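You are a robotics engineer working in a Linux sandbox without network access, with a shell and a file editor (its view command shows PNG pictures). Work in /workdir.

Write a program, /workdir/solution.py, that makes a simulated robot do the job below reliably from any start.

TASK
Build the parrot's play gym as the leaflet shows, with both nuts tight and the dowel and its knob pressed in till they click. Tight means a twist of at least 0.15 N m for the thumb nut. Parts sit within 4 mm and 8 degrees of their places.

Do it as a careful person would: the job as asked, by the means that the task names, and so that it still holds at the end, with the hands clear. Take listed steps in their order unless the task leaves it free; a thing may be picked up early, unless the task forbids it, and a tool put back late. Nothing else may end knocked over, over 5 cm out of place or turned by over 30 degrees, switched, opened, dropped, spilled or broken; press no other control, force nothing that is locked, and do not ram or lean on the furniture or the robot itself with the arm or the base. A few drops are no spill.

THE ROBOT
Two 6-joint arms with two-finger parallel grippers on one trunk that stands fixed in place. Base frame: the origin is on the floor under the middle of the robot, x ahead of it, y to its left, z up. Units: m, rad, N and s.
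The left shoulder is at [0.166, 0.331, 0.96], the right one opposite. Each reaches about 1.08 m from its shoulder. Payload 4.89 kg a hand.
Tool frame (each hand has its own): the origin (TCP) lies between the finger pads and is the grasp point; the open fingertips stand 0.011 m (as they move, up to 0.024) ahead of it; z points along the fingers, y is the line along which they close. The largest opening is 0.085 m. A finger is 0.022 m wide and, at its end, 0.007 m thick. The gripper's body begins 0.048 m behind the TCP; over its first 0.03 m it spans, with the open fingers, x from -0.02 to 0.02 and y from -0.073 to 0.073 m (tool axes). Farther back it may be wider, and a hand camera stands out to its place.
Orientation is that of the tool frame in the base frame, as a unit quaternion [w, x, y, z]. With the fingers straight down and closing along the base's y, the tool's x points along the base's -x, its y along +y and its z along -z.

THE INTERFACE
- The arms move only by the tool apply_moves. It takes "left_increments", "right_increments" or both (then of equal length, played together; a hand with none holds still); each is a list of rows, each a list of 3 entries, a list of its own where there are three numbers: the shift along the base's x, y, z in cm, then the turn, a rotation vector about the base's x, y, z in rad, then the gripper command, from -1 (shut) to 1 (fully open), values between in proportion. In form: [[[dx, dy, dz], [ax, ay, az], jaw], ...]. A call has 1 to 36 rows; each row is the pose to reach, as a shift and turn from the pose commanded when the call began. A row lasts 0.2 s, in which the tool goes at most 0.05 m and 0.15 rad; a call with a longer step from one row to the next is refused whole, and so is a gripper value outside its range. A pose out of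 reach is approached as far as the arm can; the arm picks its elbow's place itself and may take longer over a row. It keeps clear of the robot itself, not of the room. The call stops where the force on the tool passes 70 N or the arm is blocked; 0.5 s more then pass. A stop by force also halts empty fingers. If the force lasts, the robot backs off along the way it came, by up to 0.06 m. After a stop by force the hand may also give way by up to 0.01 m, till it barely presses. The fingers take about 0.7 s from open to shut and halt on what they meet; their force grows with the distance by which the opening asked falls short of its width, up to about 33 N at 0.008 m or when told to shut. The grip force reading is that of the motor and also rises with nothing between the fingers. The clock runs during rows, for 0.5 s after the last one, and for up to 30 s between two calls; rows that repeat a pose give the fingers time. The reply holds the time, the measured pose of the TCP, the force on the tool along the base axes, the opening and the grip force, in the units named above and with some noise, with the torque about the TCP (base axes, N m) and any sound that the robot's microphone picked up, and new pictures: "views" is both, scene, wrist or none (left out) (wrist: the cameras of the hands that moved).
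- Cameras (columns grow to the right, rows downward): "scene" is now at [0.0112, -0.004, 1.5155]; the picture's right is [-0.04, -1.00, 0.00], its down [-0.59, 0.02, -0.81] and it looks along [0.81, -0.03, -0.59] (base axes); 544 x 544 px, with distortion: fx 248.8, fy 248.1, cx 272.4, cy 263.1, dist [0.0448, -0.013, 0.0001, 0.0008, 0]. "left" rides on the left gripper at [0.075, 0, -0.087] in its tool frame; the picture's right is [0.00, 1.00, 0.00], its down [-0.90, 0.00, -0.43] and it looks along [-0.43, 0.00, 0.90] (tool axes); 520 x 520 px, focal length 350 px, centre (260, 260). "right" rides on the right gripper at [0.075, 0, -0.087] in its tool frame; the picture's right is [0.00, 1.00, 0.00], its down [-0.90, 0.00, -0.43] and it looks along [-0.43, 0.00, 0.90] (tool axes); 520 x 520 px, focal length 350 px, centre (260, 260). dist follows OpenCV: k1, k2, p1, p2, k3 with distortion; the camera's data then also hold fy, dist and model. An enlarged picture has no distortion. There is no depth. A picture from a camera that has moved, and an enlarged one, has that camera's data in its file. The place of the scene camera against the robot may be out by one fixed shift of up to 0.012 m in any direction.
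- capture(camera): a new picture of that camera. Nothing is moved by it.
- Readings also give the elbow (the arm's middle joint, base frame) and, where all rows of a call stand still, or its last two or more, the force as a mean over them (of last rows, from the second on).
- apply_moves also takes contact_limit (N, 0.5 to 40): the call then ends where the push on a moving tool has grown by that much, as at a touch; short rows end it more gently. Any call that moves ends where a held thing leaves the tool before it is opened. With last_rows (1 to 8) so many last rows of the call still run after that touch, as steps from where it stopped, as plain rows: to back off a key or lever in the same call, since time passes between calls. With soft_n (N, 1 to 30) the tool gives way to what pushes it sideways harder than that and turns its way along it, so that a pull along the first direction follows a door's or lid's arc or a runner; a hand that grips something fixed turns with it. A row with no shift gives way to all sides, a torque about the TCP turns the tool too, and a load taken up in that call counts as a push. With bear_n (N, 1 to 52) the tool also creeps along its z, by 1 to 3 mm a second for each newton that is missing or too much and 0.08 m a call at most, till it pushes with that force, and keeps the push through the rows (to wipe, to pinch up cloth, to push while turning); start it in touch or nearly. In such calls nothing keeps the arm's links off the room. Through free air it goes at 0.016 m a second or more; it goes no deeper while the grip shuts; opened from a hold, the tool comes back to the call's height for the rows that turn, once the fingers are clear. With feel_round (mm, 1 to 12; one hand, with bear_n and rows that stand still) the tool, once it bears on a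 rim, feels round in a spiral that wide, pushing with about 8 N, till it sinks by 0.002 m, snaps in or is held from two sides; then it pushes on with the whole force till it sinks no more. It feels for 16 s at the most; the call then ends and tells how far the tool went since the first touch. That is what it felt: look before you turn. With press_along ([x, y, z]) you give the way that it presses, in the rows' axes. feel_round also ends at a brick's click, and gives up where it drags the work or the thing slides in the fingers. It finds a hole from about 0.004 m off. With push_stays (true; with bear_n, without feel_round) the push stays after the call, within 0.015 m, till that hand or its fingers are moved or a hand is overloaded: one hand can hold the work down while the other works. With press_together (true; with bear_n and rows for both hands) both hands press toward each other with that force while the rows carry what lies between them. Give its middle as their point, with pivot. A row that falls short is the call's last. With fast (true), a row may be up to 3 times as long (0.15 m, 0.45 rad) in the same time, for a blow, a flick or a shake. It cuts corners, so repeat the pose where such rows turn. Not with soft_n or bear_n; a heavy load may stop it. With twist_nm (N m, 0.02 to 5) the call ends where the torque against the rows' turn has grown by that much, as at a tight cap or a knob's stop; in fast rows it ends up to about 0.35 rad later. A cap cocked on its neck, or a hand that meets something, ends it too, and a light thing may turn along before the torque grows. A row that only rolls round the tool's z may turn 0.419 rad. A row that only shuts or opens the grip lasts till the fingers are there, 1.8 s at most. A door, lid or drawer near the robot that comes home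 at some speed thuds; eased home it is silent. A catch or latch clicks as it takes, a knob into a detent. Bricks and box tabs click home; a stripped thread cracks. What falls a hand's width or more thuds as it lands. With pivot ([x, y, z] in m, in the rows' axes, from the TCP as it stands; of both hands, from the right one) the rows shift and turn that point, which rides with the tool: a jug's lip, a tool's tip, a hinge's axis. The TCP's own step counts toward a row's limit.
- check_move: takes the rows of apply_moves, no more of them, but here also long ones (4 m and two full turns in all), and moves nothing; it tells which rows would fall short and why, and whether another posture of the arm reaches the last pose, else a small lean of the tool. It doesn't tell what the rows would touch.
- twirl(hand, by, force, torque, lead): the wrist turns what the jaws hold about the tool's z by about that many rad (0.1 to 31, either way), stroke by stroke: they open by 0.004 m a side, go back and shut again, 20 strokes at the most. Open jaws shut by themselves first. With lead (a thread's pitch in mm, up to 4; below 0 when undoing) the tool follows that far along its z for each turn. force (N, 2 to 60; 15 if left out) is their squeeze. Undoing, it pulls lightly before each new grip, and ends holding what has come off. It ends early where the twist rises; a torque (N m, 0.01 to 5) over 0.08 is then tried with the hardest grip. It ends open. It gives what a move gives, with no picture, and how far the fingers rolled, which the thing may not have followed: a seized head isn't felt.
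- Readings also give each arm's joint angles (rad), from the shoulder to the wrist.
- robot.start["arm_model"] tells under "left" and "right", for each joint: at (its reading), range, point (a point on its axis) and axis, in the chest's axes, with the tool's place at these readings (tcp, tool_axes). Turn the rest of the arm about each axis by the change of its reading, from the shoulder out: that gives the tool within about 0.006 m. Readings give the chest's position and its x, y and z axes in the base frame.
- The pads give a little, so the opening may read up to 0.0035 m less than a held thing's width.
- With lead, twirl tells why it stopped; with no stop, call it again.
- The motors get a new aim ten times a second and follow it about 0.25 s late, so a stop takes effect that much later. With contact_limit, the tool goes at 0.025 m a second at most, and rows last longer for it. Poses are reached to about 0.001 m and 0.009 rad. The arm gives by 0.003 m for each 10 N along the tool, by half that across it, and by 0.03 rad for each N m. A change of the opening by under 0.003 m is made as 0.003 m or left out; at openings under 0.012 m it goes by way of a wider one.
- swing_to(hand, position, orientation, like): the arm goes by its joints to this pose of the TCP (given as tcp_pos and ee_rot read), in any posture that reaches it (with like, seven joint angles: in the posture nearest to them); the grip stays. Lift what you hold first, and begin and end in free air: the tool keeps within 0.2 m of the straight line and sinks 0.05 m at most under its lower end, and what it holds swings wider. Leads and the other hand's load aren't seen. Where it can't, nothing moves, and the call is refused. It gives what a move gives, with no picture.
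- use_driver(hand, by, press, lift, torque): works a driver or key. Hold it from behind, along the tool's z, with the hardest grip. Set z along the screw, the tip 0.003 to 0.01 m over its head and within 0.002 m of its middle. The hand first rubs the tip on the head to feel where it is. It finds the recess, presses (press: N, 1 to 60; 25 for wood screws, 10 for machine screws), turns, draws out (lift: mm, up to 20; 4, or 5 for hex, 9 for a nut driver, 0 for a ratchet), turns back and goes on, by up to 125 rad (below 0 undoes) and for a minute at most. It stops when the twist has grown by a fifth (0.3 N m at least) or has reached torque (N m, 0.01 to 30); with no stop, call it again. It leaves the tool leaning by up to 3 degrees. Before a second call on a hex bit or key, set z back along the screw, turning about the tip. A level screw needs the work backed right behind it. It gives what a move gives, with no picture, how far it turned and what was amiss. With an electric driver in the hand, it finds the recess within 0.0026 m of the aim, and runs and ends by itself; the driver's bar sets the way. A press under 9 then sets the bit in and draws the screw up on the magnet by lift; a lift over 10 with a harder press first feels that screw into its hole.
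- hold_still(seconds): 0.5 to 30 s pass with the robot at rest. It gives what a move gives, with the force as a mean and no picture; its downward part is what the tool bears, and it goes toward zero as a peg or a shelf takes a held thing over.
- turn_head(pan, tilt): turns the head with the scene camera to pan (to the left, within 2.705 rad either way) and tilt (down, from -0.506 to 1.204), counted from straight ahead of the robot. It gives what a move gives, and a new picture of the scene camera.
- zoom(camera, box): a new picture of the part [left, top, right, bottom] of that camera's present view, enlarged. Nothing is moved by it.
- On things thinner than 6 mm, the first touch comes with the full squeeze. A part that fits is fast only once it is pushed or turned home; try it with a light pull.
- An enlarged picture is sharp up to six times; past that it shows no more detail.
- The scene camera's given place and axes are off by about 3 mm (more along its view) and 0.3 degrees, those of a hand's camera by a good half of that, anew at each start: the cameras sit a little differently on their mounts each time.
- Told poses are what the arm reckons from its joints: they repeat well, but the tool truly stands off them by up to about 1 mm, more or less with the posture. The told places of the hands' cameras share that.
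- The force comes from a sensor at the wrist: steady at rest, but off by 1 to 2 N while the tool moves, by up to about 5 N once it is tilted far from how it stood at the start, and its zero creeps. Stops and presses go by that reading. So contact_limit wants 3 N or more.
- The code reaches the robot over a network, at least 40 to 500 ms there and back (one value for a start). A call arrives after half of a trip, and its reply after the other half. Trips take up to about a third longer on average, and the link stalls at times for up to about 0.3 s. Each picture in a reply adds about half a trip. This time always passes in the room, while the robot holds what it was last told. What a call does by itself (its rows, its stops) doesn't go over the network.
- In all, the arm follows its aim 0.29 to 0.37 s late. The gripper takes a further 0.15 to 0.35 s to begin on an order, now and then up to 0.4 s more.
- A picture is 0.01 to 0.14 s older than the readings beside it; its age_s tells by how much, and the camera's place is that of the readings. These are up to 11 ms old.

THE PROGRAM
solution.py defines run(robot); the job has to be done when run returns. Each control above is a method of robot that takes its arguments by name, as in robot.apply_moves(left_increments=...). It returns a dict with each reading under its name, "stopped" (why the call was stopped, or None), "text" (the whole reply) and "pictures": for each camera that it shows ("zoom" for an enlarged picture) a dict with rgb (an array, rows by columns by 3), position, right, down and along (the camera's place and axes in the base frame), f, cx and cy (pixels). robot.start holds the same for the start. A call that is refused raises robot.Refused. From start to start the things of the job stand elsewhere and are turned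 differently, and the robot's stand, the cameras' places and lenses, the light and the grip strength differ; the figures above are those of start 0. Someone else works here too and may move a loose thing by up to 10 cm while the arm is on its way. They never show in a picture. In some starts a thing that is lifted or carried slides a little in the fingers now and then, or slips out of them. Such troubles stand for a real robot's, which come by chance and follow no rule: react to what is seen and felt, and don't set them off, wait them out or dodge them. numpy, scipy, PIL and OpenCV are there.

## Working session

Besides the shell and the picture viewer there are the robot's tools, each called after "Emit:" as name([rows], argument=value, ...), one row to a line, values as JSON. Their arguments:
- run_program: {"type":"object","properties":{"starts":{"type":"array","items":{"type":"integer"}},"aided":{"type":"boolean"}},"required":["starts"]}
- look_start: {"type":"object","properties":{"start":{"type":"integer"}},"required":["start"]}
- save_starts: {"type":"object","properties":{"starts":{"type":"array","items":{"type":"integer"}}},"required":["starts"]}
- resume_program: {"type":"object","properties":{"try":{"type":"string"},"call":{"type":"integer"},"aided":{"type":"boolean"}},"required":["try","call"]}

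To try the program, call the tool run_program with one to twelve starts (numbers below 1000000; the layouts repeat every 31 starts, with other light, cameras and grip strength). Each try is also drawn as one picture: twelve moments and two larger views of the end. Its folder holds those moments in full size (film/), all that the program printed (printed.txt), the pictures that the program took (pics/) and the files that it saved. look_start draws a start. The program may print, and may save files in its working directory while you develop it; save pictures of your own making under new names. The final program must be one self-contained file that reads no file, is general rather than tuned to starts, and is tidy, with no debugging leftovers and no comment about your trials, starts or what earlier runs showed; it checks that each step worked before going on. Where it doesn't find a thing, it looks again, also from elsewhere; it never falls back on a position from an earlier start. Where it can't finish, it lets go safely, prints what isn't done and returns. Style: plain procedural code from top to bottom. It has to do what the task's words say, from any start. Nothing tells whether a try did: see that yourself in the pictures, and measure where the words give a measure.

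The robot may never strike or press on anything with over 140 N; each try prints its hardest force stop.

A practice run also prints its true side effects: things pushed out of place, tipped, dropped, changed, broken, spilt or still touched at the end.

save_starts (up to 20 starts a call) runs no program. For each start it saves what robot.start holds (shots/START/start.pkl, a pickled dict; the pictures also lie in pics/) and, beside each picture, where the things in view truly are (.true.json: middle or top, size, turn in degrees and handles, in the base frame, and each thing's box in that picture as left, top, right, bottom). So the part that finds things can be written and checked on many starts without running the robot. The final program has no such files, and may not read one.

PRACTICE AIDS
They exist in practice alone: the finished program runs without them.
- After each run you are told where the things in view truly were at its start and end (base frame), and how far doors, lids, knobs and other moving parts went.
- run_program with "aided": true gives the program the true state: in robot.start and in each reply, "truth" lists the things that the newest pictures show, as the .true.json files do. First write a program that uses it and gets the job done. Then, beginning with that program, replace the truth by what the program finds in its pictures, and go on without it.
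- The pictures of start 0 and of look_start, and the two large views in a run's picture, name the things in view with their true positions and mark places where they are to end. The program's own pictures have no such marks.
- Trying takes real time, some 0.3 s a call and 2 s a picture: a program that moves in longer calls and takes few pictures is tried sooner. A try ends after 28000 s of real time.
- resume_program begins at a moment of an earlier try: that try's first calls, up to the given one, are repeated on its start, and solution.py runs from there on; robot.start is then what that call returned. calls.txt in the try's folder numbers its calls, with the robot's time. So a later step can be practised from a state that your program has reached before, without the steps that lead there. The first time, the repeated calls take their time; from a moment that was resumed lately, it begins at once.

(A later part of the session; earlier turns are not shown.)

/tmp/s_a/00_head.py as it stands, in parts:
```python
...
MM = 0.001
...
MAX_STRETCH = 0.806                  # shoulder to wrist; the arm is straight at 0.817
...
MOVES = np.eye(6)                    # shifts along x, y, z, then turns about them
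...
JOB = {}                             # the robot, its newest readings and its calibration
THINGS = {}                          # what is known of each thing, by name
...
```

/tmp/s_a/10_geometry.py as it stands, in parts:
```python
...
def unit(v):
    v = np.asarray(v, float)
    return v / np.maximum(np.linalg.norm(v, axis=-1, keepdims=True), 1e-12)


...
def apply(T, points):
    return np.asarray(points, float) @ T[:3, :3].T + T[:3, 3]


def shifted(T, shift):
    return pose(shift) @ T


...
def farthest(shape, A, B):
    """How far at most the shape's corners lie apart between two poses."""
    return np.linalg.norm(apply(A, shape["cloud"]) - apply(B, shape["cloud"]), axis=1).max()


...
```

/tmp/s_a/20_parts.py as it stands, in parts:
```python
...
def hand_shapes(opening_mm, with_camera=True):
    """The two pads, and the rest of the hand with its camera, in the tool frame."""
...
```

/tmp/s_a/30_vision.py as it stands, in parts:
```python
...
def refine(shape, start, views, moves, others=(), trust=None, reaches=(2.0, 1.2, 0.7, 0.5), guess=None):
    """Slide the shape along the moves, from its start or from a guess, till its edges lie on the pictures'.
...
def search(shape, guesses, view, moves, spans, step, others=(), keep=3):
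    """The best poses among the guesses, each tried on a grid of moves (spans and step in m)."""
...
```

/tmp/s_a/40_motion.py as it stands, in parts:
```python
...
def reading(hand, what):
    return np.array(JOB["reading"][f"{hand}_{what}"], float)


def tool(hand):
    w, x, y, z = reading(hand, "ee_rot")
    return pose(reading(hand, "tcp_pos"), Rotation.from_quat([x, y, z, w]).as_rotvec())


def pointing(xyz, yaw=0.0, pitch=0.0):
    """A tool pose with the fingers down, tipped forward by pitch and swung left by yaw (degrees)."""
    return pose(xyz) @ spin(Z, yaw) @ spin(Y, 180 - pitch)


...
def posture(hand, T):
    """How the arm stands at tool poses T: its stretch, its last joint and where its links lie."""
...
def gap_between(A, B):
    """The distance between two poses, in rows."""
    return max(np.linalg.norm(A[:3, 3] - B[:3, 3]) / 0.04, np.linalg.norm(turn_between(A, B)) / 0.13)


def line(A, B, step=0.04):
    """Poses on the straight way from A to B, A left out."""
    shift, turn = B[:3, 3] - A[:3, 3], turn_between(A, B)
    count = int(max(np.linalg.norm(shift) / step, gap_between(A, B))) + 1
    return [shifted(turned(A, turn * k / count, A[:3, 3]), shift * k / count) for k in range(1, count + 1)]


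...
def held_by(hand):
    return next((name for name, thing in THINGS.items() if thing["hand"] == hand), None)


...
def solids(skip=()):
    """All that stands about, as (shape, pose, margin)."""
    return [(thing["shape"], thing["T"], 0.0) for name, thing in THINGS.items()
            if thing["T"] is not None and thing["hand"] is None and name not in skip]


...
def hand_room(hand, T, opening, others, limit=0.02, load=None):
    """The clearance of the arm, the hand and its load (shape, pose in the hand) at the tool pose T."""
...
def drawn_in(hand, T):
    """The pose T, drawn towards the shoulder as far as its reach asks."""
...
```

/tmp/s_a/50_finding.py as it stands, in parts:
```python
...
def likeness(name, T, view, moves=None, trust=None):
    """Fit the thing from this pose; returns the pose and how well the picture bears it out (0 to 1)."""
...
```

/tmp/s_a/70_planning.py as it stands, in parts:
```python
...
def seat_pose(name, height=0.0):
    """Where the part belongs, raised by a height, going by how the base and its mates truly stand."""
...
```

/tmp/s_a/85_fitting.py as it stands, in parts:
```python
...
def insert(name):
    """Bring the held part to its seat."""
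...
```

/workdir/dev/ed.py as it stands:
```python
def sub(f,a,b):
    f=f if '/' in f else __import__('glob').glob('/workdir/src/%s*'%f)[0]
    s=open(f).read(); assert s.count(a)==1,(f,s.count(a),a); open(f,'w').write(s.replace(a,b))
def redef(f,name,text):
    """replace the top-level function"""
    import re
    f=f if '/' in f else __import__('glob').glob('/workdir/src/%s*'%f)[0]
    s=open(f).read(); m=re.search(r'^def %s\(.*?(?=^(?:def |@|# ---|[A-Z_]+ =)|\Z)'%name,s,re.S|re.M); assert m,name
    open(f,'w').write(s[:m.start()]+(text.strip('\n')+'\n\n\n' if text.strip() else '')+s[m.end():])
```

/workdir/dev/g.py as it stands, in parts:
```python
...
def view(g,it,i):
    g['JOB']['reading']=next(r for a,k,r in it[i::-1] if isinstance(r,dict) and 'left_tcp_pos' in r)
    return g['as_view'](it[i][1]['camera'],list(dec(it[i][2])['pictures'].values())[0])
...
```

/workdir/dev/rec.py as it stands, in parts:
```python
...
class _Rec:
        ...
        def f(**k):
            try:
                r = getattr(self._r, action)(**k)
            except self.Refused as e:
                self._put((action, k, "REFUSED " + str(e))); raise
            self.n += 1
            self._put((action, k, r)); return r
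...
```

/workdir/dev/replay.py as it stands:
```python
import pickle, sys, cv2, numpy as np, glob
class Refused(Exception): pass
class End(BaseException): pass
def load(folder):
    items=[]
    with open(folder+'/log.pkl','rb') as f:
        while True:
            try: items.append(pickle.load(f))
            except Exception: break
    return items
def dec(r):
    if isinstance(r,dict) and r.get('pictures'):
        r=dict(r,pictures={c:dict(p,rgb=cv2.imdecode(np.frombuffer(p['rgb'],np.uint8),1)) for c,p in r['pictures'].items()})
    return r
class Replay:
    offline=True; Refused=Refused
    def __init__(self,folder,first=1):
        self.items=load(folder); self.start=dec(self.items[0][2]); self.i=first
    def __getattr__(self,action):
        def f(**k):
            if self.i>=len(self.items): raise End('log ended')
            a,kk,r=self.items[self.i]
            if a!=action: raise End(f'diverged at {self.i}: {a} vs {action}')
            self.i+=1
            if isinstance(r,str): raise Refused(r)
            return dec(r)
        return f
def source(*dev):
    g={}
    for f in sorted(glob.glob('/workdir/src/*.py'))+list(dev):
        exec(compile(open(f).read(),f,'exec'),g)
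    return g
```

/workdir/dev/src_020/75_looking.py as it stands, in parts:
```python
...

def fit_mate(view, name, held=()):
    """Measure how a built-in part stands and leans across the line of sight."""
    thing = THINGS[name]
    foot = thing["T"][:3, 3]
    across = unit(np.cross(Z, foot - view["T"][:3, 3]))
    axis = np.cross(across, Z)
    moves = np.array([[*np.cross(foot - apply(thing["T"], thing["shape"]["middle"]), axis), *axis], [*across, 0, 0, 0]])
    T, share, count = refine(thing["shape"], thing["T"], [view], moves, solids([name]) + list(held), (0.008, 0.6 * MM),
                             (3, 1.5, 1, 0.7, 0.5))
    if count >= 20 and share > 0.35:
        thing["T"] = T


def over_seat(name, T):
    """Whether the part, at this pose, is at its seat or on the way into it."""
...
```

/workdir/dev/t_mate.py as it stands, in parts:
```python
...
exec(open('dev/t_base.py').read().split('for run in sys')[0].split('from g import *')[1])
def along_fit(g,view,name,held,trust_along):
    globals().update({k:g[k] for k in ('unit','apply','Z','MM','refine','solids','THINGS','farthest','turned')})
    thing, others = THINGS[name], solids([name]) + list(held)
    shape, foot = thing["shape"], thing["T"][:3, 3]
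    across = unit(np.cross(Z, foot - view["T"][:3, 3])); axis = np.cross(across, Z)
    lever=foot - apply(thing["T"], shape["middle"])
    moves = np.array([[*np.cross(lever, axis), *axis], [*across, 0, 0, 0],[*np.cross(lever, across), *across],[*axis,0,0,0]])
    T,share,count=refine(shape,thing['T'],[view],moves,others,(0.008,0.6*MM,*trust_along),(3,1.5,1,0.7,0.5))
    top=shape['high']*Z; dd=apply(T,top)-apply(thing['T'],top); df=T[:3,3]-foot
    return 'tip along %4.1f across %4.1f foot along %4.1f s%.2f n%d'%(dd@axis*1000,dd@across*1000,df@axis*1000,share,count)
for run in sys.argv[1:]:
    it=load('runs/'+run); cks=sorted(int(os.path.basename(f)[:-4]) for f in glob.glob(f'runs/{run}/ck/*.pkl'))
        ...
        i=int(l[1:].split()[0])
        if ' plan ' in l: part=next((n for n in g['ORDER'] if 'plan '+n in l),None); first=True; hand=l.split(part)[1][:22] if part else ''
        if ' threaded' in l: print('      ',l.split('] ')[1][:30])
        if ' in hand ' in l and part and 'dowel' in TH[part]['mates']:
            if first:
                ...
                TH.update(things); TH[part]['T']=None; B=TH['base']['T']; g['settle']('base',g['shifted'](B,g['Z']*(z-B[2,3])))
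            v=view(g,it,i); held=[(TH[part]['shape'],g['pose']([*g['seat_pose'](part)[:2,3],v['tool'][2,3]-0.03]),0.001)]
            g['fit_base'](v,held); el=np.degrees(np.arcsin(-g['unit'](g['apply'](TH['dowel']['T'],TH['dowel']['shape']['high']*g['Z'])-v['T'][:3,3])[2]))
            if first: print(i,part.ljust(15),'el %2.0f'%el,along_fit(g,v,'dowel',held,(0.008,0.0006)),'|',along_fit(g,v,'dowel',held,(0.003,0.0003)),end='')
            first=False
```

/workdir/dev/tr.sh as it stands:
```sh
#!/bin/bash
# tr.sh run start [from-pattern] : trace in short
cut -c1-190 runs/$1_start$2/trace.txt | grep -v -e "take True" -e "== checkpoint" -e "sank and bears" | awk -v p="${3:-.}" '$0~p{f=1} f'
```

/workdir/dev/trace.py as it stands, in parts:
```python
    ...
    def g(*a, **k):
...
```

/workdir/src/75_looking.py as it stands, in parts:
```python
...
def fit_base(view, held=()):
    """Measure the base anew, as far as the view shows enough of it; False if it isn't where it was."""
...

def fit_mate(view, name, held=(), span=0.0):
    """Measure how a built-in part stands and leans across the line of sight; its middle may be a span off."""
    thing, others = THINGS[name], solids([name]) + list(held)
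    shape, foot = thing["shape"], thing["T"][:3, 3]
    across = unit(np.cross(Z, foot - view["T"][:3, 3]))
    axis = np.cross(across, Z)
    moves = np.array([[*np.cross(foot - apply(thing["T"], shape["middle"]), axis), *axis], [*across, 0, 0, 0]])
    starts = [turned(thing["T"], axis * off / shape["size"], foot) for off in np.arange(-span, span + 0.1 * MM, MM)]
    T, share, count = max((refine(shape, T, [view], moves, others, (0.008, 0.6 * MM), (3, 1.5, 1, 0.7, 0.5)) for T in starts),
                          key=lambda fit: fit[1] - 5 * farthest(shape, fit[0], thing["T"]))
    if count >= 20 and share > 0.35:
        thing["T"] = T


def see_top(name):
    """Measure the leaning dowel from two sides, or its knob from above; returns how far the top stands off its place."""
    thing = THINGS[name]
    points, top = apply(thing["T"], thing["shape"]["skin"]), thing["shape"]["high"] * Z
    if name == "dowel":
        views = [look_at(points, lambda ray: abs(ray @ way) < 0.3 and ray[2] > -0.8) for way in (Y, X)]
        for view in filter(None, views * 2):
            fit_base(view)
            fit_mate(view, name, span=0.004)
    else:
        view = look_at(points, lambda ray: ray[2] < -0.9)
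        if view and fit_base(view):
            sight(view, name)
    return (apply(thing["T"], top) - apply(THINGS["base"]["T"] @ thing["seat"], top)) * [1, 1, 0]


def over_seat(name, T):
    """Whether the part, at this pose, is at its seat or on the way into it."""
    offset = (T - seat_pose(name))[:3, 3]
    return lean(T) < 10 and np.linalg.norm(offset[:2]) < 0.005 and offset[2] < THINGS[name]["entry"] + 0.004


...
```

```bash
cd /workdir; cat > /tmp/e.py <<'E'
import sys; sys.path.insert(0,'dev')
from ed import *
redef('75','fit_mate','''
def fit_mate(view, name, held=()):
    """Measure how a built-in part stands and leans; the view's own error in height is fitted along and left out."""
    thing, others = THINGS[name], solids([name]) + list(held)
    shape, start = thing["shape"], thing["T"]
    lever = start[:3, 3] - apply(start, shape["middle"])
    moves = np.r_[[np.r_[np.cross(lever, axis), axis] / np.linalg.norm(lever) for axis in (X, Y)], MOVES[:3]]
    guesses = [start] + search(shape, [start], view, moves[:2], (0.004, 0.004), 0.5 * MM, others)
    fits = [refine(shape, start, [view], moves, others, np.array([0.5, 0.5, 0.5, 0.5, 0.3]) * MM, (2, 1.5, 1, 0.7, 0.5), guess)
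            for guess in guesses]
    T, share, count = max(fits, key=lambda fit: fit[1] - 20 * farthest(shape, fit[0], start))
    if count >= 20 and share > 0.4:
        thing["T"] = shifted(T, Z * (start - T)[2, 3])
''')
sub('75','fit_mate(view, name, span=0.004)','fit_mate(view, name)')
s=open('dev/t_mate.py').read()
a=s.index('def along_fit'); b=s.index('for run in sys.argv')
s=s[:a]+'''def along_fit(g,view,name,held):
    globals().update({k:g[k] for k in ('unit','apply','Z','MM','refine','solids','THINGS','farthest','turned')})
    thing=THINGS[name]; T0=thing['T']; shape=thing['shape']
    across = unit(np.cross(Z, T0[:3,3] - view["T"][:3, 3])); axis = np.cross(across, Z)
    rec=[]; f=g['refine']; g['refine']=lambda *a,**k: rec.append(f(*a,**k)) or rec[-1]
    g['fit_mate'](view,name,held); g['refine']=f; T=thing['T']
    top=shape['high']*Z; dd=apply(T,top)-apply(T0,top); df=T[:3,3]-T0[:3,3]
    return '%4.1f %4.1f f%4.1f s%.2f/%.2f n%d'%(dd@axis*1000,dd@across*1000,df@axis*1000,rec[0][1],max(r[1] for r in rec),rec[0][2])
'''+s[b:]
s=s.replace("part and 'dowel' in TH[part]['mates']","part and TH[part]['mates'] and not stage").replace("first=True; hand","first=True; stage='STAGE' in l or 'SHIFT' in l; hand")
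a=s.index("            v=view(g,it,i)")
s=s[:a]+'''            v=view(g,it,i); held=[(TH[part]['shape'],g['pose']([*g['seat_pose'](part)[:2,3],v['tool'][2,3]-0.03]),0.001)]
            ll=[x for x in tr if x.startswith('[%d '%i) and 'in hand' in x]
            g['fit_base'](v,held); m0=TH[TH[part]['mates'][0]]; el=np.degrees(np.arcsin(-g['unit'](g['apply'](m0['T'],m0['shape']['high']*g['Z'])-v['T'][:3,3])[2]))
            if first: print('\\n',i,part[:12].ljust(12),'el %2.0f'%el,end=' ')
            print(*[along_fit(g,v,m,held) for m in TH[part]['mates']],sep=' & ',end=' | ')
            first=False
'''
s=s.replace("print('      ',l.split('] ')[1][:30])","print(l.split('] ')[1][15:24],end='')")
open('dev/t_mate.py','w').write(s)
E
python /tmp/e.py;(OMP_NUM_THREADS=1 python dev/t_mate.py 024_start10 022_start4  > /tmp/o1.txt 2>&1) & OMP_NUM_THREADS=1 python dev/t_mate.py 024_start13 022_start15 > /tmp/o2.txt 2>&1; wait; cat /tmp/o1.txt /tmp/o2.txt | cut -c1-170
```

```text
024_start10

 160 perch        el 74  0.0  0.0 f 0.0 s0.73/0.73 n11 &  0.0  0.0 f 0.0 s0.00/0.00 n0 |  0.0  0.0 f 0.0 s0.78/0.78 n9 &  0.0  0.0 f 0.0 s0.00/0.00 n0 | 
 216 left nut     el 14 -0.0 -0.5 f 0.0 s0.91/0.91 n54 |  0.2 -0.2 f 0.1 s0.89/0.89 n70 | 
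 413 right nut    el 23 -0.1  0.2 f-0.0 s0.84/0.85 n73 | -0.1 -0.0 f-0.0 s0.86/0.86 n93 | 
 439 right nut    el 47  0.0  0.9 f 0.1 s0.89/0.89 n136 |  0.1  0.4 f 0.2 s0.95/0.96 n132 | 
 617 red rung     el 49 -0.6 -0.1 f-0.0 s0.71/0.72 n150 &  0.3 -0.5 f 0.1 s0.80/0.80 n44 | -0.5 -0.0 f-0.0 s0.82/0.83 n146 & -0.0  0.0 f 0.0 s0.67/0.71 n24 | 
 635 yellow rung  el 66 -0.1  0.3 f 0.3 s0.76/0.78 n199 &  0.4  0.5 f 0.2 s0.65/0.65 n77 |  0.2  0.4 f 0.1 s0.68/0.68 n191 &  0.3  0.3 f 0.1 s0.69/0.69 n62 | 
 667 green rung   el 70 -0.2  0.0 f 0.0 s0.58/0.64 n168 &  0.9  0.9 f 0.4 s0.79/0.79 n117 | -0.2 -0.3 f-0.1 s0.64/0.64 n184 &  0.3  0.3 f 0.1 s0.78/0.78 n104 | 
 699 blue rung    el 72 -0.3 -0.3 f-0.3 s0.90/0.90 n118 & -0.6 -0.1 f-0.1 s0.83/0.83 n123 | -0.2  0.1 f-0.1 s0.80/0.83 n111 & -0.4  0.2 f-0.1 s0.79/0.81 n112 | 
 740 blue block   el 40 -0.7  0.5 f-0.4 s0.89/0.89 n186 | -0.7 -0.0 f-0.3 s0.91/0.91 n127 | calls 1 F
 759 orange wheel el 39  1.8  0.6 f 0.3 s0.78/0.78 n130 | -0.1  0.2 f-0.0 s0.79/0.79 n70 | calls 3 F
 780 purple hexag el 47 -0.4  0.0 f-0.1 s0.92/0.92 n110 | -0.3 -0.0 f-0.1 s1.00/1.00 n55 | calls 1 F
 799 yellow wheel el 31 -0.1 -0.5 f-0.0 s0.94/0.94 n108 |  0.1  0.3 f-0.0 s0.95/0.95 n56 | calls 1 F
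 818 red block    el 57  0.7 -0.6 f 0.1 s0.84/0.84 n76 |  0.2 -0.1 f 0.0 s0.82/0.82 n22 | calls 1 F
 837 green knob   el 57  0.6  0.1 f 0.1 s0.82/0.82 n80 |  0.0  0.0 f 0.0 s1.00/1.00 n14 | calls 4 F022_start4

 78 perch        el 73  0.0  0.0 f 0.0 s0.00/0.00 n0 &  0.0 -0.6 f 0.0 s0.88/0.88 n42 |  0.0  0.0 f 0.0 s0.00/0.00 n0 &  0.0 -0.1 f 0.0 s0.57/0.61 n46 | 
 96 left nut     el 56 -0.3 -0.1 f 0.0 s0.90/0.90 n127 | -0.0  0.1 f 0.2 s0.93/0.93 n119 | 
 169 right nut    el 39  1.1 -0.8 f 0.5 s0.92/0.92 n143 |  0.1 -0.1 f 0.1 s0.90/0.90 n136 | 
 327 red rung     el 48 -0.4  0.2 f-0.1 s0.71/0.72 n150 & -0.0  0.1 f 0.0 s0.77/0.77 n35 | -0.5  0.1 f-0.0 s0.81/0.81 n154 & -0.0 -0.0 f-0.0 s0.64/0.64 n22 | 
 345 yellow rung  el 65  0.3 -0.2 f 0.1 s0.71/0.71 n214 &  0.4  0.7 f 0.2 s0.75/0.75 n75 | -0.2  0.0 f 0.1 s0.71/0.73 n208 &  0.2  0.2 f 0.1 s0.80/0.80 n60 | 
 363 green rung   el 70  0.6 -0.1 f 0.0 s0.63/0.65 n197 &  0.6  0.3 f 0.3 s0.80/0.80 n122 |  0.1 -0.0 f-0.1 s0.74/0.74 n213 &  0.1 -0.1 f 0.1 s0.78/0.78 n106 | 
 381 blue rung    el 72 -0.2 -0.3 f-0.1 s0.81/0.81 n138 & -1.0 -0.3 f-0.3 s0.81/0.82 n145 | -0.1 -0.1 f-0.1 s0.82/0.83 n130 & -0.1 -0.1 f-0.0 s0.77/0.77 n132 | 
 434 blue block   el 41 -0.3 -0.7 f 0.1 s0.86/0.86 n187 | -0.3  0.1 f-0.1 s0.87/0.87 n127 | calls 1 F
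 453 orange wheel el 40 -0.3 -0.3 f-0.1 s0.95/0.95 n130 | -0.1 -0.1 f-0.0 s0.96/0.96 n70 | calls 1 F
 472 purple hexag el 40 -1.4  0.3 f-0.2 s0.85/0.85 n118 |  0.2 -0.1 f 0.1 s0.79/0.79 n57 | calls 1 F
 491 yellow wheel el 62 -0.1  0.2 f-0.0 s1.00/1.00 n34 | -0.1  0.0 f-0.0 s1.00/1.00 n20 | calls 1 F
 510 red block    el 33 -0.1 -0.1 f-0.0 s0.89/0.91 n92 | -0.2 -0.1 f-0.0 s1.00/1.00 n35 | calls 1 F
 529 green knob   el 57 -0.7  1.1 f-0.1 s0.88/0.88 n80 |  0.0  0.0 f 0.0 s1.00/1.00 n14 | calls 1 F024_start13

 114 perch        el 77  0.0  0.0 f 0.0 s0.00/0.00 n16 &  0.2 -1.2 f 0.2 s0.45/0.45 n98 |  0.0  0.0 f 0.0 s0.00/0.00 n0 &  0.0  0.0 f 0.0 s1.00/1.00 n15 | 
 492 red rung     el 47 -0.9 -0.8 f-0.4 s0.58/0.60 n149 & -0.0 -0.1 f 0.0 s0.67/0.69 n39 | -1.1 -0.0 f-0.4 s0.80/0.80 n153 & -0.0  0.1 f-0.0 s0.75/0.75 n20 | 
 510 yellow rung  el 65  0.1 -0.4 f 0.3 s0.83/0.83 n212 &  0.6 -0.5 f 0.4 s0.84/0.85 n81 | -0.4 -0.0 f 0.1 s0.70/0.70 n219 &  0.1 -0.2 f 0.1 s0.79/0.79 n71 | 
 528 green rung   el 70 -0.2 -0.1 f 0.2 s0.62/0.62 n201 &  0.7  0.9 f 0.5 s0.73/0.74 n117 | -0.1 -0.0 f 0.2 s0.66/0.66 n210 &  0.0 -0.1 f 0.2 s0.81/0.81 n113 | 
 546 blue rung    el 54 -0.7 -0.2 f-0.1 s0.83/0.84 n124 & -0.7 -0.2 f-0.2 s0.84/0.85 n108 |  0.4 -0.3 f 0.3 s0.88/0.88 n115 &  0.3 -0.1 f 0.1 s0.89/0.89 n116 | 
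 600 blue block   el 39 -1.0  1.2 f-0.2 s0.57/0.57 n184 | -0.0 -0.0 f-0.0 s0.50/0.50 n134 | -0.1  0.0 f-0.1 s0.58/0.61 n134 | calls 45 
 681 orange wheel el 50 -0.4 -4.0 f-0.1 s0.69/0.73 n88 |  0.1 -0.2 f 0.0 s0.90/0.90 n63 | calls 59 
 783 purple hexag el 51  0.1  4.6 f-0.0 s0.08/0.74 n75 |  0.2  0.6 f 0.1 s0.84/0.84 n44 | calls 10 
 825 yellow wheel el  3 -0.0 -0.1 f-0.0 s0.56/0.56 n90 | -0.0 -0.1 f-0.0 s0.45/0.45 n98 | -0.0 -0.1 f-0.0 s0.45/0.45 n98 | calls 6 F
 876 yellow wheel el 63  0.0  0.0 f 0.0 s0.10/0.13 n71 | 
 896 yellow wheel el 42  0.0  0.0 f 0.0 s0.03/0.03 n37 |  0.0  0.0 f 0.0 s0.09/0.09 n22 | calls 1 F
 945 red block    el 13  0.7  0.4 f 0.1 s0.91/0.91 n86 | -0.1 -0.3 f-0.0 s0.98/0.98 n55 | calls 41 
 1053 green knob   el  3  0.0  0.0 f 0.0 s0.38/0.38 n64 |  0.0  0.0 f 0.0 s0.25/0.25 n72 | calls 1 F022_start15

 93 perch        el 74  0.0  0.0 f 0.0 s0.00/0.00 n16 & -0.0  0.3 f-0.0 s0.38/0.40 n129 |  0.0  0.0 f 0.0 s0.00/0.00 n0 & -0.0 -1.0 f-0.0 s1.00/1.00 n24 |  0.0  0.0 f 0.0
 127 left nut     el 39  0.4 -0.4 f 0.5 s0.93/0.93 n137 |  0.2  0.1 f 0.2 s0.93/0.93 n134 | 
 231 right nut    el 47  0.3 -0.4 f 0.2 s0.77/0.77 n141 |  0.0 -0.1 f-0.1 s0.80/0.80 n135 | 
 370 red rung     el 48 -0.4 -0.1 f 0.1 s0.72/0.74 n163 &  0.2 -0.2 f 0.2 s0.82/0.85 n44 | -0.3  0.0 f 0.1 s0.77/0.77 n158 &  0.0  0.0 f 0.0 s0.67/0.67 n18 | 
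 388 yellow rung  el 65  0.5 -0.3 f 0.4 s0.71/0.71 n230 &  0.9 -0.3 f 0.5 s0.84/0.85 n85 | -0.5  0.3 f 0.1 s0.77/0.77 n218 &  0.2  0.1 f 0.2 s0.86/0.87 n71 | -0.2  0.0 f 
 408 green rung   el 69  0.5  0.0 f 0.3 s0.66/0.70 n182 &  0.8  1.0 f 0.5 s0.80/0.80 n114 | -0.6 -0.2 f 0.1 s0.74/0.74 n203 &  0.1 -0.0 f 0.1 s0.78/0.78 n100 | 
 426 blue rung    el 71 -0.2  0.0 f 0.0 s0.88/0.88 n125 & -0.7  0.2 f-0.0 s0.81/0.81 n128 | -0.2 -0.1 f-0.1 s0.77/0.79 n133 & -0.5  0.1 f-0.1 s0.84/0.85 n114 | 
 480 blue block   el 41  0.2  0.0 f 0.2 s0.90/0.90 n186 | -0.5 -0.0 f-0.2 s0.92/0.92 n132 | calls 1 F
 499 orange wheel el 41 -0.7 -0.0 f-0.1 s0.91/0.91 n132 | -0.2 -0.1 f-0.1 s1.00/1.00 n72 | calls 1 F
 518 purple hexag el 48 -0.7  0.3 f-0.1 s0.95/0.95 n112 | -0.2  0.2 f-0.1 s1.00/1.00 n54 | calls 1 F
 537 yellow wheel el 63 -0.2  0.5 f-0.0 s0.97/0.97 n38 | -0.1 -0.2 f-0.0 s1.00/1.00 n20 | calls 1 F
 556 red block    el 63 -0.1  0.2 f-0.0 s0.79/0.82 n38 |  0.0  0.0 f 0.0 s1.00/1.00 n13 | calls 1 F
 576 green knob   el 63 -0.2 -0.1 f-0.0 s0.93/0.93 n54 |  0.0  0.0 f 0.0 s1.00/1.00 n8 | calls 1 F
```

```bash
cd /workdir; cat > /tmp/a.py <<'E'
import sys,re; sys.path.insert(0,'dev')
from replay import *
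for run in sorted(glob.glob('runs/0[12]*')):
    try: tr=open(run+'/trace.txt').read().splitlines()
    except: continue
    if any('DROP' in l for l in tr): continue
    sl=[(k,l) for k,l in enumerate(tr) if 'slipped' in l and 'MISHAP' in l]
    if not sl: continue
    it=load(run)
    for k,l in sl:
        i=int(l[1:].split()[0])
        if i>=len(it): continue
        a,kk,r=it[i]; hand='left' if 'left_increments' in kk else 'right'
        rows=kk.get(hand+'_increments',[])
        nxt=next((x for x in tr[k:] if ' locate ' in x),'')
        print(run[5:],i,l.split('the ')[1][:16].ljust(16),'tcp',np.round(np.array(r[hand+'_tcp_pos'])*1000),'rows',len(rows),'limit' if 'contact_limit' in kk else 'free ',nxt.split('] ')[-1][-62:])
E
python /tmp/a.py; cat dev/trace.py | grep -n "DROP" -B22 -A6 | cut -c1-200
```

```text
016_start0 181 dowel has slippe tcp [854. 161. 963.] rows 16 free   locate dowel True (810.0 303.1 772.7 y177.6 l93.0)
018_start4 65 perch has slippe tcp [792. 136. 961.] rows 13 free   locate perch True (732.7 246.7 773.0 y-173.2 l90.0)
018_start8 40 right post has s tcp [915.  -8. 994.] rows 22 free   locate right post True (956.0 316.8 776.7 y4.3 l0.0)
020_start4 78 perch has slippe tcp [691. 165. 791.] rows 6 limit locate perch True (695 164 749 y1 l0) None ERR(1.1 0.1 0.2 t0)
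020_start4 634 dowel has slippe tcp [746.  19. 821.] rows 14 free  ard base (900.0 18.7 740.2 y-87.7 l0.0) ERR(66.0 -57.3 0.7 t0)
114-def play(hand, poses, **k):
115-    r = _play0(hand, poses, **k)
116-    if r and "twist_nm" in k: JOB["twisted"] = True
117-    return r
118-
119-# ---- faults on purpose, to practise the recovery
120-_travel0 = travel
121-def travel(hand, goal):
122-    name = held_by(hand)
123-    if name is None or not _CFG.get("drop") or goal is PARKED[hand] or THINGS[name].get("dropped"): return _travel0(hand, goal)
124-    rng = JOB.setdefault("rng", np.random.default_rng([_CFG.get("seed", 0), int(abs(JOB["robot"].start["left_tcp_pos"][0]) * 1e4)]))
125-    THINGS[name]["dropped"] = True
126-    if rng.random() > _CFG["drop"].get(THINGS[name]["kind"], _CFG["drop"].get("*", 0)): return _travel0(hand, goal)
127-    park(other(hand))
128-    poses = route(hand, goal)
129-    if poses is None: return _travel0(hand, goal)
130-    k = int(rng.integers(0, max(1, min(len(poses), 33) - 2)))
131-    aim = tool(hand); wide = float(np.clip(2 * (THINGS[name]["width"] + 0.012) / FULL_OPENING - 1, -1, 1))
132-    part = (poses + poses[-1:] * 4)[:k + 4]
133-    rows = [[(100 * (T[:3, 3] - aim[:3, 3])).tolist(), turn_between(aim, T).tolist(), -1.0 if i < k else wide] for i, T in enumerate(part)]
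134-    call("apply_moves", **{hand + "_increments": rows[:36]})
135-    JOB["aim"][hand] = tool(hand)
136:    _say("DROP", name, "row %d of %d" % (k, len(poses)), _m(name, tool(hand) @ THINGS[name]["in_hand"]))
137-    set_jaw(hand, 0.0)
138-    return _travel0(hand, goal)
```

```bash
cd /workdir; dev/tr.sh 024 13 "plan left nut" | cut -c1-170 | head -14; cat dev/pic.py | head -20
```

```text
[124 295s] plan left nut left c5.8 t40 a3 undr s0.797 -> t40 a31 undr s0.689  grip [-9. -5. 31.] (2s)
[126 304s]  sight left nut True d(1.5 0.6 0.0 | 0.0 0.0 0.0) true?
[131 317s]   text: heard: thud, thud
[131 317s] DROP left nut row 15 of 24 (831 193 1081 y-9 l7)
[132 318s] MISHAP in play the left nut has slipped out of the fingers
[138 329s]  confirm scene ['(990 685 754 y-54 l90)', '(1000 685 748 y-0 l0)'] -> (991 685 754 y-56 l90) 0.07 flat ['0.07', '0.07']
[174 451s]  locate left nut False None None 
[174 451s]  stock
[174 451s] MISHAP in fetch the left nut is nowhere to be seen
[180 464s]  confirm scene ['(1001 686 754 y-145 l90)', '(1000 685 748 y-0 l0)'] -> (1000 686 754 y-142 l90) 0.07 flat ['0.07', '0.07']
[194 511s]  confirm left ['(575 262 748 y-0 l0)', '(579 262 754 y-133 l90)'] -> (576 262 748 y-0 l0) 0.07 flat ['0.07', '0.07']
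[205 549s]  confirm left ['(1013 688 748 y0 l180)'] -> (1054 721 714 y-19 l146) 0.00 flat ['-0.00']
[222 612s]  locate left nut False None None 
[222 612s]  stock
"""pic.py run cols size call... : montage of the pictures of these calls (numbers as in trace.txt), turned upright"""
import sys; sys.path.insert(0,'dev')
from replay import *
import re
run=glob.glob('runs/%s*'%sys.argv[1])[0] if not sys.argv[1].startswith('runs') else sys.argv[1]
cols,size=int(sys.argv[2]),int(sys.argv[3])
it=load(run); n0=int(re.match(r'\[(\d+)',open(run+'/trace.txt').read()).group(1))
first=next(i for i in (0,) ); n0=n0 if n0>60 or 'load' in open(run+'/trace.txt').read()[:0] else 0
if len(sys.argv)>4 and sys.argv[4].startswith('n0='): n0=int(sys.argv.pop(4)[3:])
ims=[]
for arg in sys.argv[4:]:
    n,*crop=arg.split(':'); a,k,r=it[int(n)-n0]
    c,p=list(dec(r)['pictures'].items())[0]; im=p['rgb'][...,::-1]
    if k.get('camera') in('left','right'): im=im[::-1,::-1]
    if crop:
        x,y,w=map(int,crop[0].split(',')); im=im[y:y+w,x:x+w]
    im=cv2.resize(im,(size,size),interpolation=cv2.INTER_AREA if size<im.shape[0] else cv2.INTER_CUBIC); cv2.putText(im,n,(3,14),0,0.5,(0,0,255),1); ims.append(im)
while len(ims)%cols: ims.append(ims[0]*0)
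cv2.imwrite('dev/a.png',np.vstack([np.hstack(ims[i:i+cols]) for i in range(0,len(ims),cols)]))
```

```bash
cd /workdir; python dev/pic.py runs/024_start13 3 600 121 122 123 133 134 135
```

```text
Traceback (most recent call last):
  File "/workdir/dev/pic.py", line 13, in <module>
    c,p=list(dec(r)['pictures'].items())[0]; im=p['rgb'][...,::-1]
        ~~~~~~~~~~~~~~~~~~~~~~~~~~~~~~~~^^^
IndexError: list index out of range
```

```bash
cd /workdir; sed -n 120,140p runs/024_start13/calls.txt | cut -c1-80 | tr '\n' ';'; python dev/pic.py runs/024_start13 3 600 122 123 124 134 135 136
```

```text
120 290.4 s capture;121 295.3 s apply_moves;122 295.4 s zoom;123 295.5 s zoom;124 295.6 s zoom;125 303.7 s apply_moves;126 303.8 s capture;127 305.5 s apply_moves;128 308.1 s apply_moves;129 309.4 s apply_moves;130 311.4 s apply_moves;131 316.7 s apply_moves;132 318.2 s apply_moves;133 322.1 s apply_moves;134 322.2 s zoom;135 322.3 s zoom;136 322.4 s zoom;137 329.0 s apply_moves;138 329.1 s zoom;139 334.0 s apply_moves;140 334.1 s zoom;
```

View /workdir/dev/a.png

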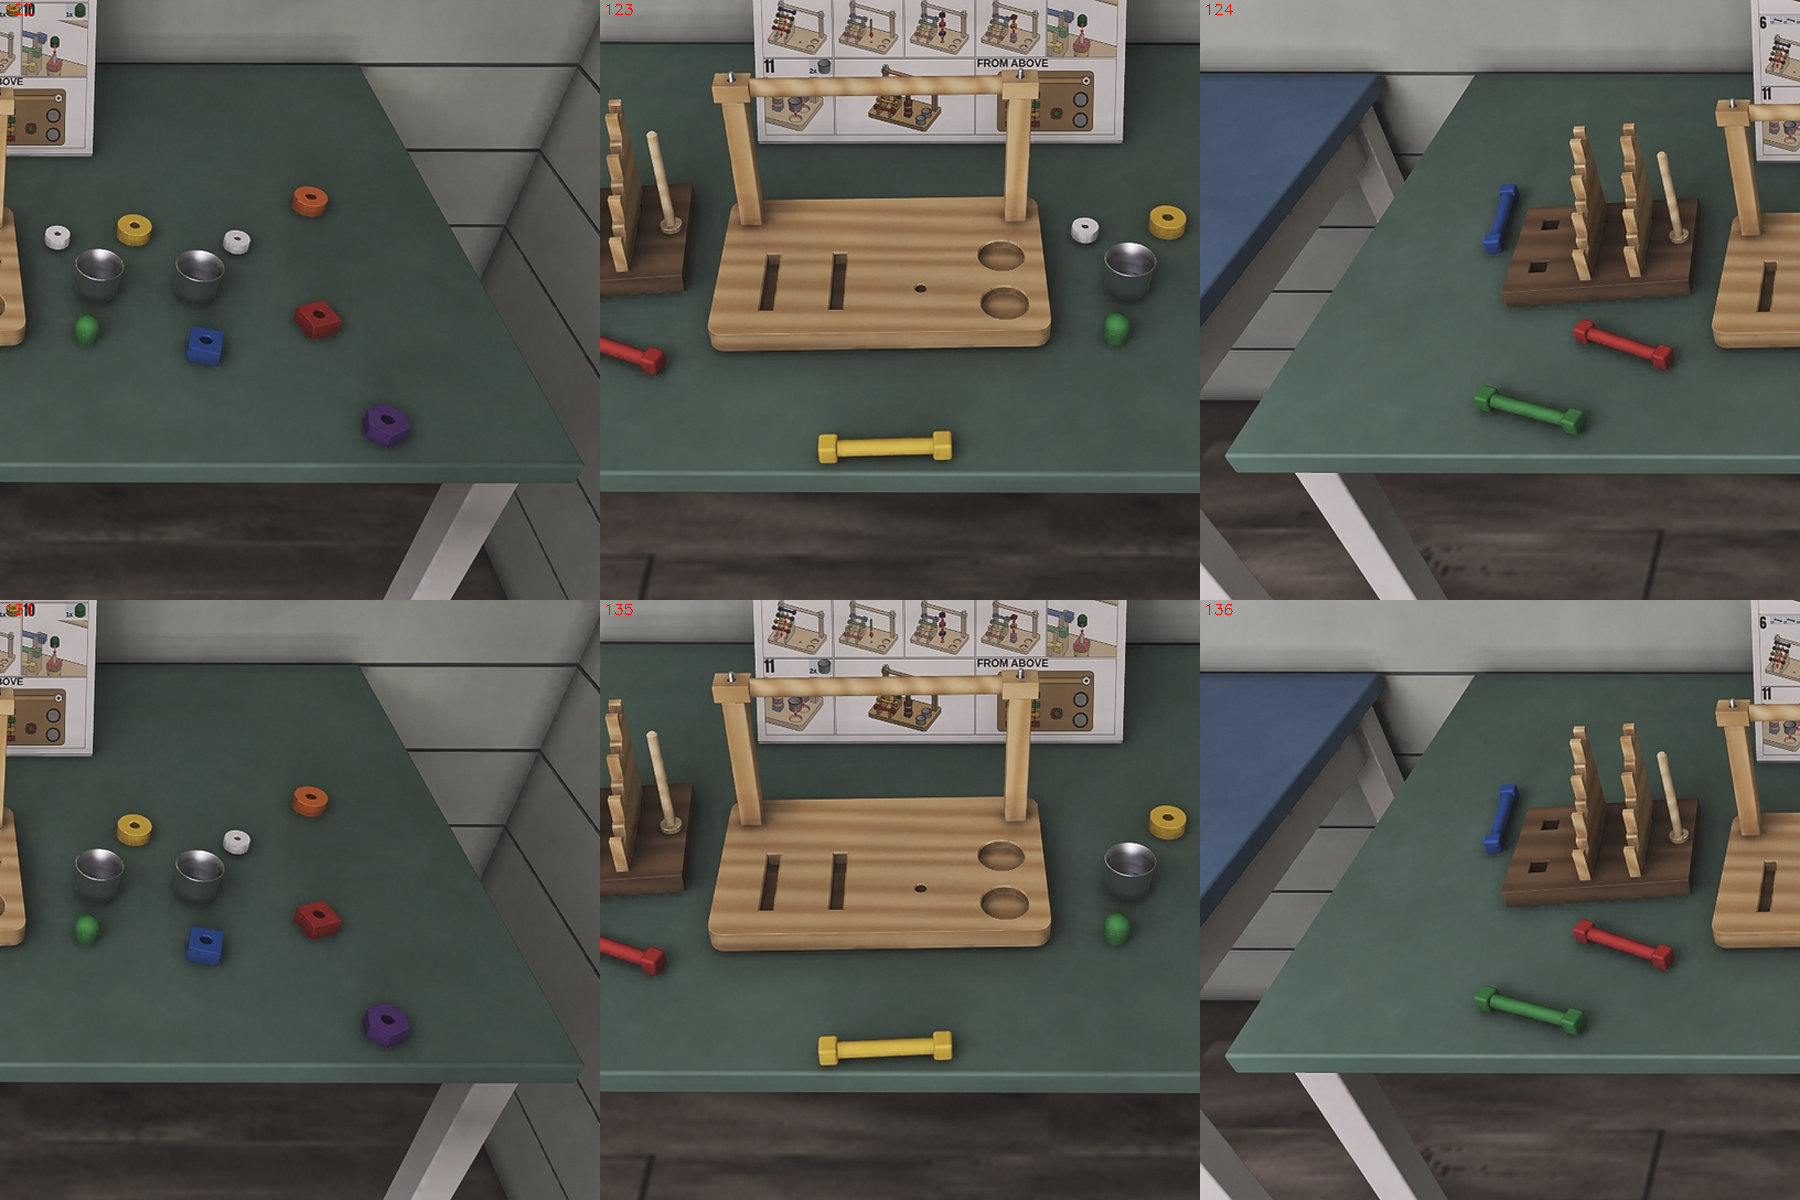

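```bash
cd /workdir; cat > /tmp/e.py <<'E'
import sys; sys.path.insert(0,'dev')
from ed import *
redef('40','route','''
def ways(hand, start, goal, loaded):
    """Lists of poses by which to go from start to goal; with a load, first those that keep it low over the table."""
    def raised(T, z):
        return drawn_in(hand, shifted(T, Z * max(0.0, z - T[2, 3])))

    def exposure(stops):
        return sum(gap_between(A, B) * (A[2, 3] + B[2, 3] - 2 * lowest + 0.06) for A, B in zip(stops, stops[1:]))

    lowest = min(start[2, 3], goal[2, 3])
    vias = [[]] + [[raised(start, z), raised(goal, z)] for z in np.arange(lowest + 0.02, 1.22, 0.03)]
    behind = unit((start - goal)[:3, 3] * [1, 1, 0] - MM * X)
    for z, back, way in itertools.product(lowest + np.array([0.0, 0.025, 0.06, 0.1]), (0.05, 0.09, 0.14, 0.2),
                                          (behind, unit(behind - 1.1 * X), -X)):
        if loaded and z < goal[2, 3] - 0.02:
            foot = drawn_in(hand, shifted(goal, back * way + Z * (z - goal[2, 3])))
            vias += [[raised(start, z), foot], [raised(start, z), foot, raised(foot, goal[2, 3])]]
    luck = np.random.default_rng(0)
    for _ in range(80):
        a, b = [raised(shifted(T, luck.uniform([-0.12, -0.08, 0], [0.02, 0.08, 0])), T[2, 3] + luck.uniform(0, 0.25))
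                for T in (start, goal)]
        middle = pointing((a[:3, 3] + b[:3, 3]) / 2 + luck.uniform([-0.2, -0.1, 0], [0, 0.1, 0.1]), 0, 20)
        vias.append([a, drawn_in(hand, middle), b] if luck.random() < 0.4 else [a, b])
    found = [[start, *via, goal] for via in vias]
    return sorted(found, key=exposure) if loaded else found


def route(hand, goal, berths=(0.016,)):
    """Poses that lead to the goal clear of all that is known, in short steps if the berth is narrow; or None."""
    start, others, name = tool(hand), solids(), held_by(hand)
    load = (THINGS[name]["shape"], THINGS[name]["in_hand"]) if name else None
    opening = float(reading(hand, "opening"))

    def spare(T, limit):
        floor = [apply(T @ U, shape["cloud"])[:, 2].min() - JOB["table"]
                 for shape, U in [(hand_shapes(0)[0], np.eye(4))] + ([load] if load else [])]
        return min(hand_room(hand, T, opening, others, limit, load), *floor)

    ends = [(T[:3, 3], spare(T, 0.02) - 1.5 * MM) for T in (start, goal)]
    most = max(MAX_STRETCH + 0.005, posture(hand, start)["stretch"] + 0.002)

    def clear(poses, berth):
        if posture(hand, np.array(poses))["stretch"].max() > most:
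            return False
        for k in np.argsort(np.arange(len(poses)) * 0.618 % 1):
            for T in line(poses[k - 1] if k else start, poses[k], max(berth, 0.008)):
                if spare(T, berth + MM) < min(berth, *[own + 0.1 * np.linalg.norm(T[:3, 3] - end) for end, own in ends]):
                    return False
        return True

    joins = [line] * bool(load) + [functools.partial(sweep, hand)]      # on a line, the load stays level
    for berth, stops, join in itertools.product(berths, ways(hand, start, goal, bool(load)), joins):
        poses = [T for A, B in zip(stops, stops[1:]) if gap_between(A, B) > 1e-3 or B is goal for T in join(A, B)]
        if clear(poses, berth):
            return poses if berth > 0.01 else [T for A, B in zip([start] + poses, poses) for T in line(A, B, 0.015)]
    return None
''')
sub('75','np.linalg.norm(offset[:2]) < 0.005 and','np.linalg.norm(offset[:2]) < 0.012 and')
sub('75','''    fit_base(view)
    seat, trust = seat_pose(name), (0.7 * MM, 0.7 * MM, 2 * MM, 0.02, 0.02, 0.03)
    fits = [likeness(name, shifted(seat, Z * height), view, MOVES, trust)
            for height in np.arange(0, thing["entry"] + 0.006, 0.003)]
''','''    fit_base(view)
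    for mate in thing["mates"]:
        fit_mate(view, mate)
    seat, trust = seat_pose(name), (0.7 * MM, 0.7 * MM, 2 * MM, 0.02, 0.02, 0.03)
    guesses = [shifted(seat, Z * height) for height in np.arange(0, thing["entry"] + 0.006, 0.003)]
    fits = [likeness(name, T, view, MOVES, trust) for T in guesses + [T for T in [thing["T"]] if T is not None]]
''')
E
python /tmp/e.py; cat > dev/t_route.py <<'E'
"""t_route.py dirs run... : how high the loads are carried"""
import sys,os,time; sys.path.insert(0,'dev')
from g import *
from scipy.spatial.transform import Rotation
def source_dir(dd):
    g={}
    for f in sorted(glob.glob(dd+'/*.py')): exec(compile(open(f).read(),f,'exec'),g)
    return g
G=[source_dir(dd) for dd in sys.argv[1].split(',')]; tot=np.zeros((len(G),3))
for run in sys.argv[2:]:
    with open(f'runs/{run}/log.pkl','rb') as f: start=dec(pickle.load(f)[2])
    seen=set()
    for c in sorted(int(os.path.basename(f)[:-4]) for f in glob.glob(f'runs/{run}/ck/*.pkl')):
        things,job,n=pickle.load(open(f'runs/{run}/ck/{c}.pkl','rb')); plan=None; out=[]
        name=next((n for n in G[0]['ORDER'] if not things[n]['done']),None)
        if name is None or name in seen or things[name]['T'] is None or things[name]['hand'] or things[name]['on']=='base': continue
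        seen.add(name)
        for k,g in enumerate(G):
            TH=g['THINGS']; TH.clear(); TH.update({n:dict(t,shape=g['shapes']().get(t['kind'],t['shape'])) for n,t in things.items()}); g['JOB'].update(job,reading=dict(start))
            plan=plan or g['plan_move'](name,g['solids']([name]))
            if not plan: break
            hand=plan['hand']; T=g['shifted'](plan['take'],g['Z']*plan['source']['lift']); q=Rotation.from_matrix(T[:3,:3]).as_quat()
            g['JOB']['reading'].update({hand+'_tcp_pos':T[:3,3],hand+'_ee_rot':q[[3,0,1,2]],hand+'_opening':plan['width']})
            t=TH[name]; t.update(hand=hand,in_hand=g['inverse'](plan['leave'])@plan['target']['T'])
            goal=g['drawn_in'](hand,g['shifted'](plan['leave'],g['Z']*((t['entry'] if plan['final'] else 0)+0.028)))
            t0=time.time(); P=g['route'](hand,goal,(0.016,0.008,0.003)); t0=time.time()-t0
            if P is None: out.append('none'); continue
            h=np.array([g['apply'](T@t['in_hand'],t['shape']['cloud'])[:,2].min()-0.74 for T in P])*100
            out.append('%2d rows, mean %4.1f max %4.1f, >8cm %2d (%.1fs)'%(len(P),h.mean(),h.max(),(h>8).sum(),t0)); tot[k]+=len(P),h.sum(),(h>8).sum()
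        if len(set(o[:36] for o in out))>1: print(run[4:],name[:14].ljust(14),' | '.join(out),flush=True)
print(tot)
E
(OMP_NUM_THREADS=1 python dev/t_route.py dev/src_024,src 024_start10 022_start4  > /tmp/o1.txt 2>&1) & OMP_NUM_THREADS=1 python dev/t_route.py dev/src_024,src 024_start13 024_start3 > /tmp/o2.txt 2>&1; wait; cat /tmp/o1.txt /tmp/o2.txt | cut -c1-170
```

```text
start10 right post     20 rows, mean 14.7 max 17.0, >8cm 18 (0.4s) | 21 rows, mean  8.7 max 12.8, >8cm 13 (0.9s)
start10 left post      13 rows, mean 13.6 max 17.0, >8cm 11 (0.2s) | 13 rows, mean  9.0 max 12.6, >8cm  8 (0.7s)
start10 left nut       17 rows, mean 14.9 max 23.0, >8cm 15 (0.3s) | 21 rows, mean  9.8 max 23.0, >8cm  8 (1.8s)
start10 right nut      11 rows, mean 16.6 max 23.0, >8cm 10 (0.3s) | 13 rows, mean 13.0 max 23.0, >8cm  8 (1.7s)
start10 left ladder si 17 rows, mean 16.9 max 23.0, >8cm 15 (0.4s) | 13 rows, mean  9.0 max 12.6, >8cm  8 (0.9s)
start10 right ladder s 18 rows, mean 17.2 max 23.0, >8cm 16 (0.4s) | 18 rows, mean  9.5 max 15.1, >8cm 12 (1.4s)
start10 yellow rung    17 rows, mean 10.7 max 12.4, >8cm 15 (0.3s) | 19 rows, mean  5.8 max 12.4, >8cm  3 (1.2s)
start10 green rung     21 rows, mean 17.1 max 19.1, >8cm 20 (0.4s) | 21 rows, mean  6.3 max 15.0, >8cm  5 (1.2s)
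start10 blue rung      12 rows, mean 14.2 max 17.6, >8cm 11 (0.3s) | 14 rows, mean 10.2 max 17.6, >8cm 13 (2.5s)
start10 dowel          15 rows, mean 14.0 max 17.0, >8cm 13 (0.2s) | 14 rows, mean  9.1 max 12.6, >8cm  9 (0.7s)
start10 blue block     17 rows, mean 10.1 max 17.3, >8cm 11 (0.1s) | 25 rows, mean  7.4 max 17.3, >8cm  6 (1.4s)
start10 yellow wheel   16 rows, mean 20.7 max 25.1, >8cm 15 (0.4s) | 17 rows, mean  9.8 max 17.3, >8cm 16 (2.5s)
start10 red block      12 rows, mean 11.9 max 17.3, >8cm 10 (0.2s) | 16 rows, mean  8.9 max 17.3, >8cm  6 (1.7s)
start10 back cup       14 rows, mean 16.7 max 25.1, >8cm 12 (0.8s) |  8 rows, mean  4.1 max  5.4, >8cm  0 (0.7s)
start10 front cup      13 rows, mean  6.7 max  7.1, >8cm  0 (0.2s) | 13 rows, mean  3.1 max  5.4, >8cm  0 (0.8s)
start4 right post     20 rows, mean 14.7 max 16.9, >8cm 18 (0.4s) | 20 rows, mean  8.4 max 12.4, >8cm 11 (0.9s)
start4 left post      13 rows, mean 13.5 max 16.9, >8cm 11 (0.3s) | 16 rows, mean  8.4 max 12.9, >8cm  9 (0.8s)
start4 perch          12 rows, mean 17.2 max 22.9, >8cm 11 (0.4s) | 13 rows, mean 13.0 max 22.9, >8cm 12 (2.5s)
start4 left nut       13 rows, mean 15.4 max 22.9, >8cm 11 (0.4s) | 16 rows, mean 11.4 max 22.9, >8cm  8 (1.5s)
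start4 left ladder si 17 rows, mean 16.9 max 22.9, >8cm 15 (0.4s) | 13 rows, mean  9.0 max 12.6, >8cm  8 (0.9s)
start4 red rung       27 rows, mean 12.5 max 13.0, >8cm 26 (0.4s) | 28 rows, mean  2.9 max  9.8, >8cm  2 (0.5s)
start4 yellow rung    10 rows, mean 11.9 max 13.0, >8cm  9 (0.3s) | 13 rows, mean  4.8 max 12.4, >8cm  3 (1.1s)
start4 green rung     17 rows, mean 14.7 max 16.0, >8cm 16 (0.3s) | 19 rows, mean  6.5 max 15.0, >8cm  5 (1.4s)
start4 blue rung      16 rows, mean 15.4 max 17.6, >8cm 15 (0.4s) | 19 rows, mean  9.6 max 17.6, >8cm 18 (2.6s)
start4 dowel          14 rows, mean 13.8 max 16.9, >8cm 12 (0.3s) | 16 rows, mean  8.3 max 12.6, >8cm  8 (1.0s)
start4 blue block     18 rows, mean 14.4 max 17.2, >8cm 17 (0.3s) | 21 rows, mean  7.3 max 17.2, >8cm  5 (0.9s)
start4 yellow wheel   11 rows, mean 12.6 max 17.2, >8cm  9 (0.3s) | 12 rows, mean 10.4 max 17.2, >8cm  6 (2.2s)
start4 red block      20 rows, mean 19.2 max 22.0, >8cm 19 (0.4s) | 19 rows, mean 10.3 max 17.2, >8cm 18 (2.2s)
start4 back cup       11 rows, mean  8.7 max 10.0, >8cm  7 (0.3s) | 10 rows, mean  3.7 max  5.3, >8cm  0 (0.8s)
start4 front cup      18 rows, mean 16.5 max 22.0, >8cm 16 (0.4s) | 13 rows, mean  3.3 max  5.3, >8cm  0 (0.7s)
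[[ 587.   8164.26  479.  ]
 [ 611.   5232.51  303.  ]]
start13 left post      13 rows, mean 13.5 max 16.9, >8cm 11 (0.3s) | 13 rows, mean  8.9 max 12.5, >8cm  8 (0.7s)
start13 perch          10 rows, mean 14.4 max 22.9, >8cm  8 (0.2s) |  9 rows, mean 11.6 max 22.9, >8cm  5 (0.6s)
start13 left nut       24 rows, mean 26.5 max 34.3, >8cm 23 (0.7s) | 17 rows, mean 17.6 max 26.2, >8cm 15 (2.2s)
start3 right post     20 rows, mean 14.7 max 16.9, >8cm 18 (0.4s) | 20 rows, mean  8.6 max 12.8, >8cm 11 (0.9s)
start3 left post      13 rows, mean 13.5 max 16.9, >8cm 11 (0.2s) | 15 rows, mean  8.2 max 12.7, >8cm  8 (0.8s)
start3 perch           9 rows, mean 14.5 max 22.9, >8cm  7 (0.2s) |  9 rows, mean 11.7 max 22.9, >8cm  5 (0.7s)
start3 left nut       15 rows, mean 18.3 max 22.9, >8cm 14 (0.4s) | 17 rows, mean 12.1 max 22.9, >8cm  9 (2.1s)
start3 right nut      15 rows, mean 15.5 max 22.9, >8cm 13 (0.3s) | 20 rows, mean 10.0 max 22.9, >8cm  8 (1.8s)
start3 left ladder si 17 rows, mean 16.9 max 22.9, >8cm 15 (0.3s) | 13 rows, mean  9.0 max 12.6, >8cm  8 (0.8s)
start3 right ladder s 17 rows, mean 16.9 max 22.9, >8cm 15 (0.3s) | 18 rows, mean  9.5 max 15.0, >8cm 12 (1.3s)
start3 red rung       30 rows, mean 15.0 max 16.0, >8cm 29 (0.3s) | 29 rows, mean  5.0 max  9.8, >8cm  2 (1.1s)
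start3 yellow rung     8 rows, mean  9.4 max 12.4, >8cm  6 (0.3s) |  9 rows, mean  7.1 max 12.4, >8cm  3 (1.0s)
start3 green rung     29 rows, mean 15.3 max 16.0, >8cm 28 (0.3s) | 30 rows, mean  3.5 max 15.0, >8cm  4 (0.6s)
[[ 238.   3784.38  214.  ]
 [ 237.   2107.9   114.  ]]
```

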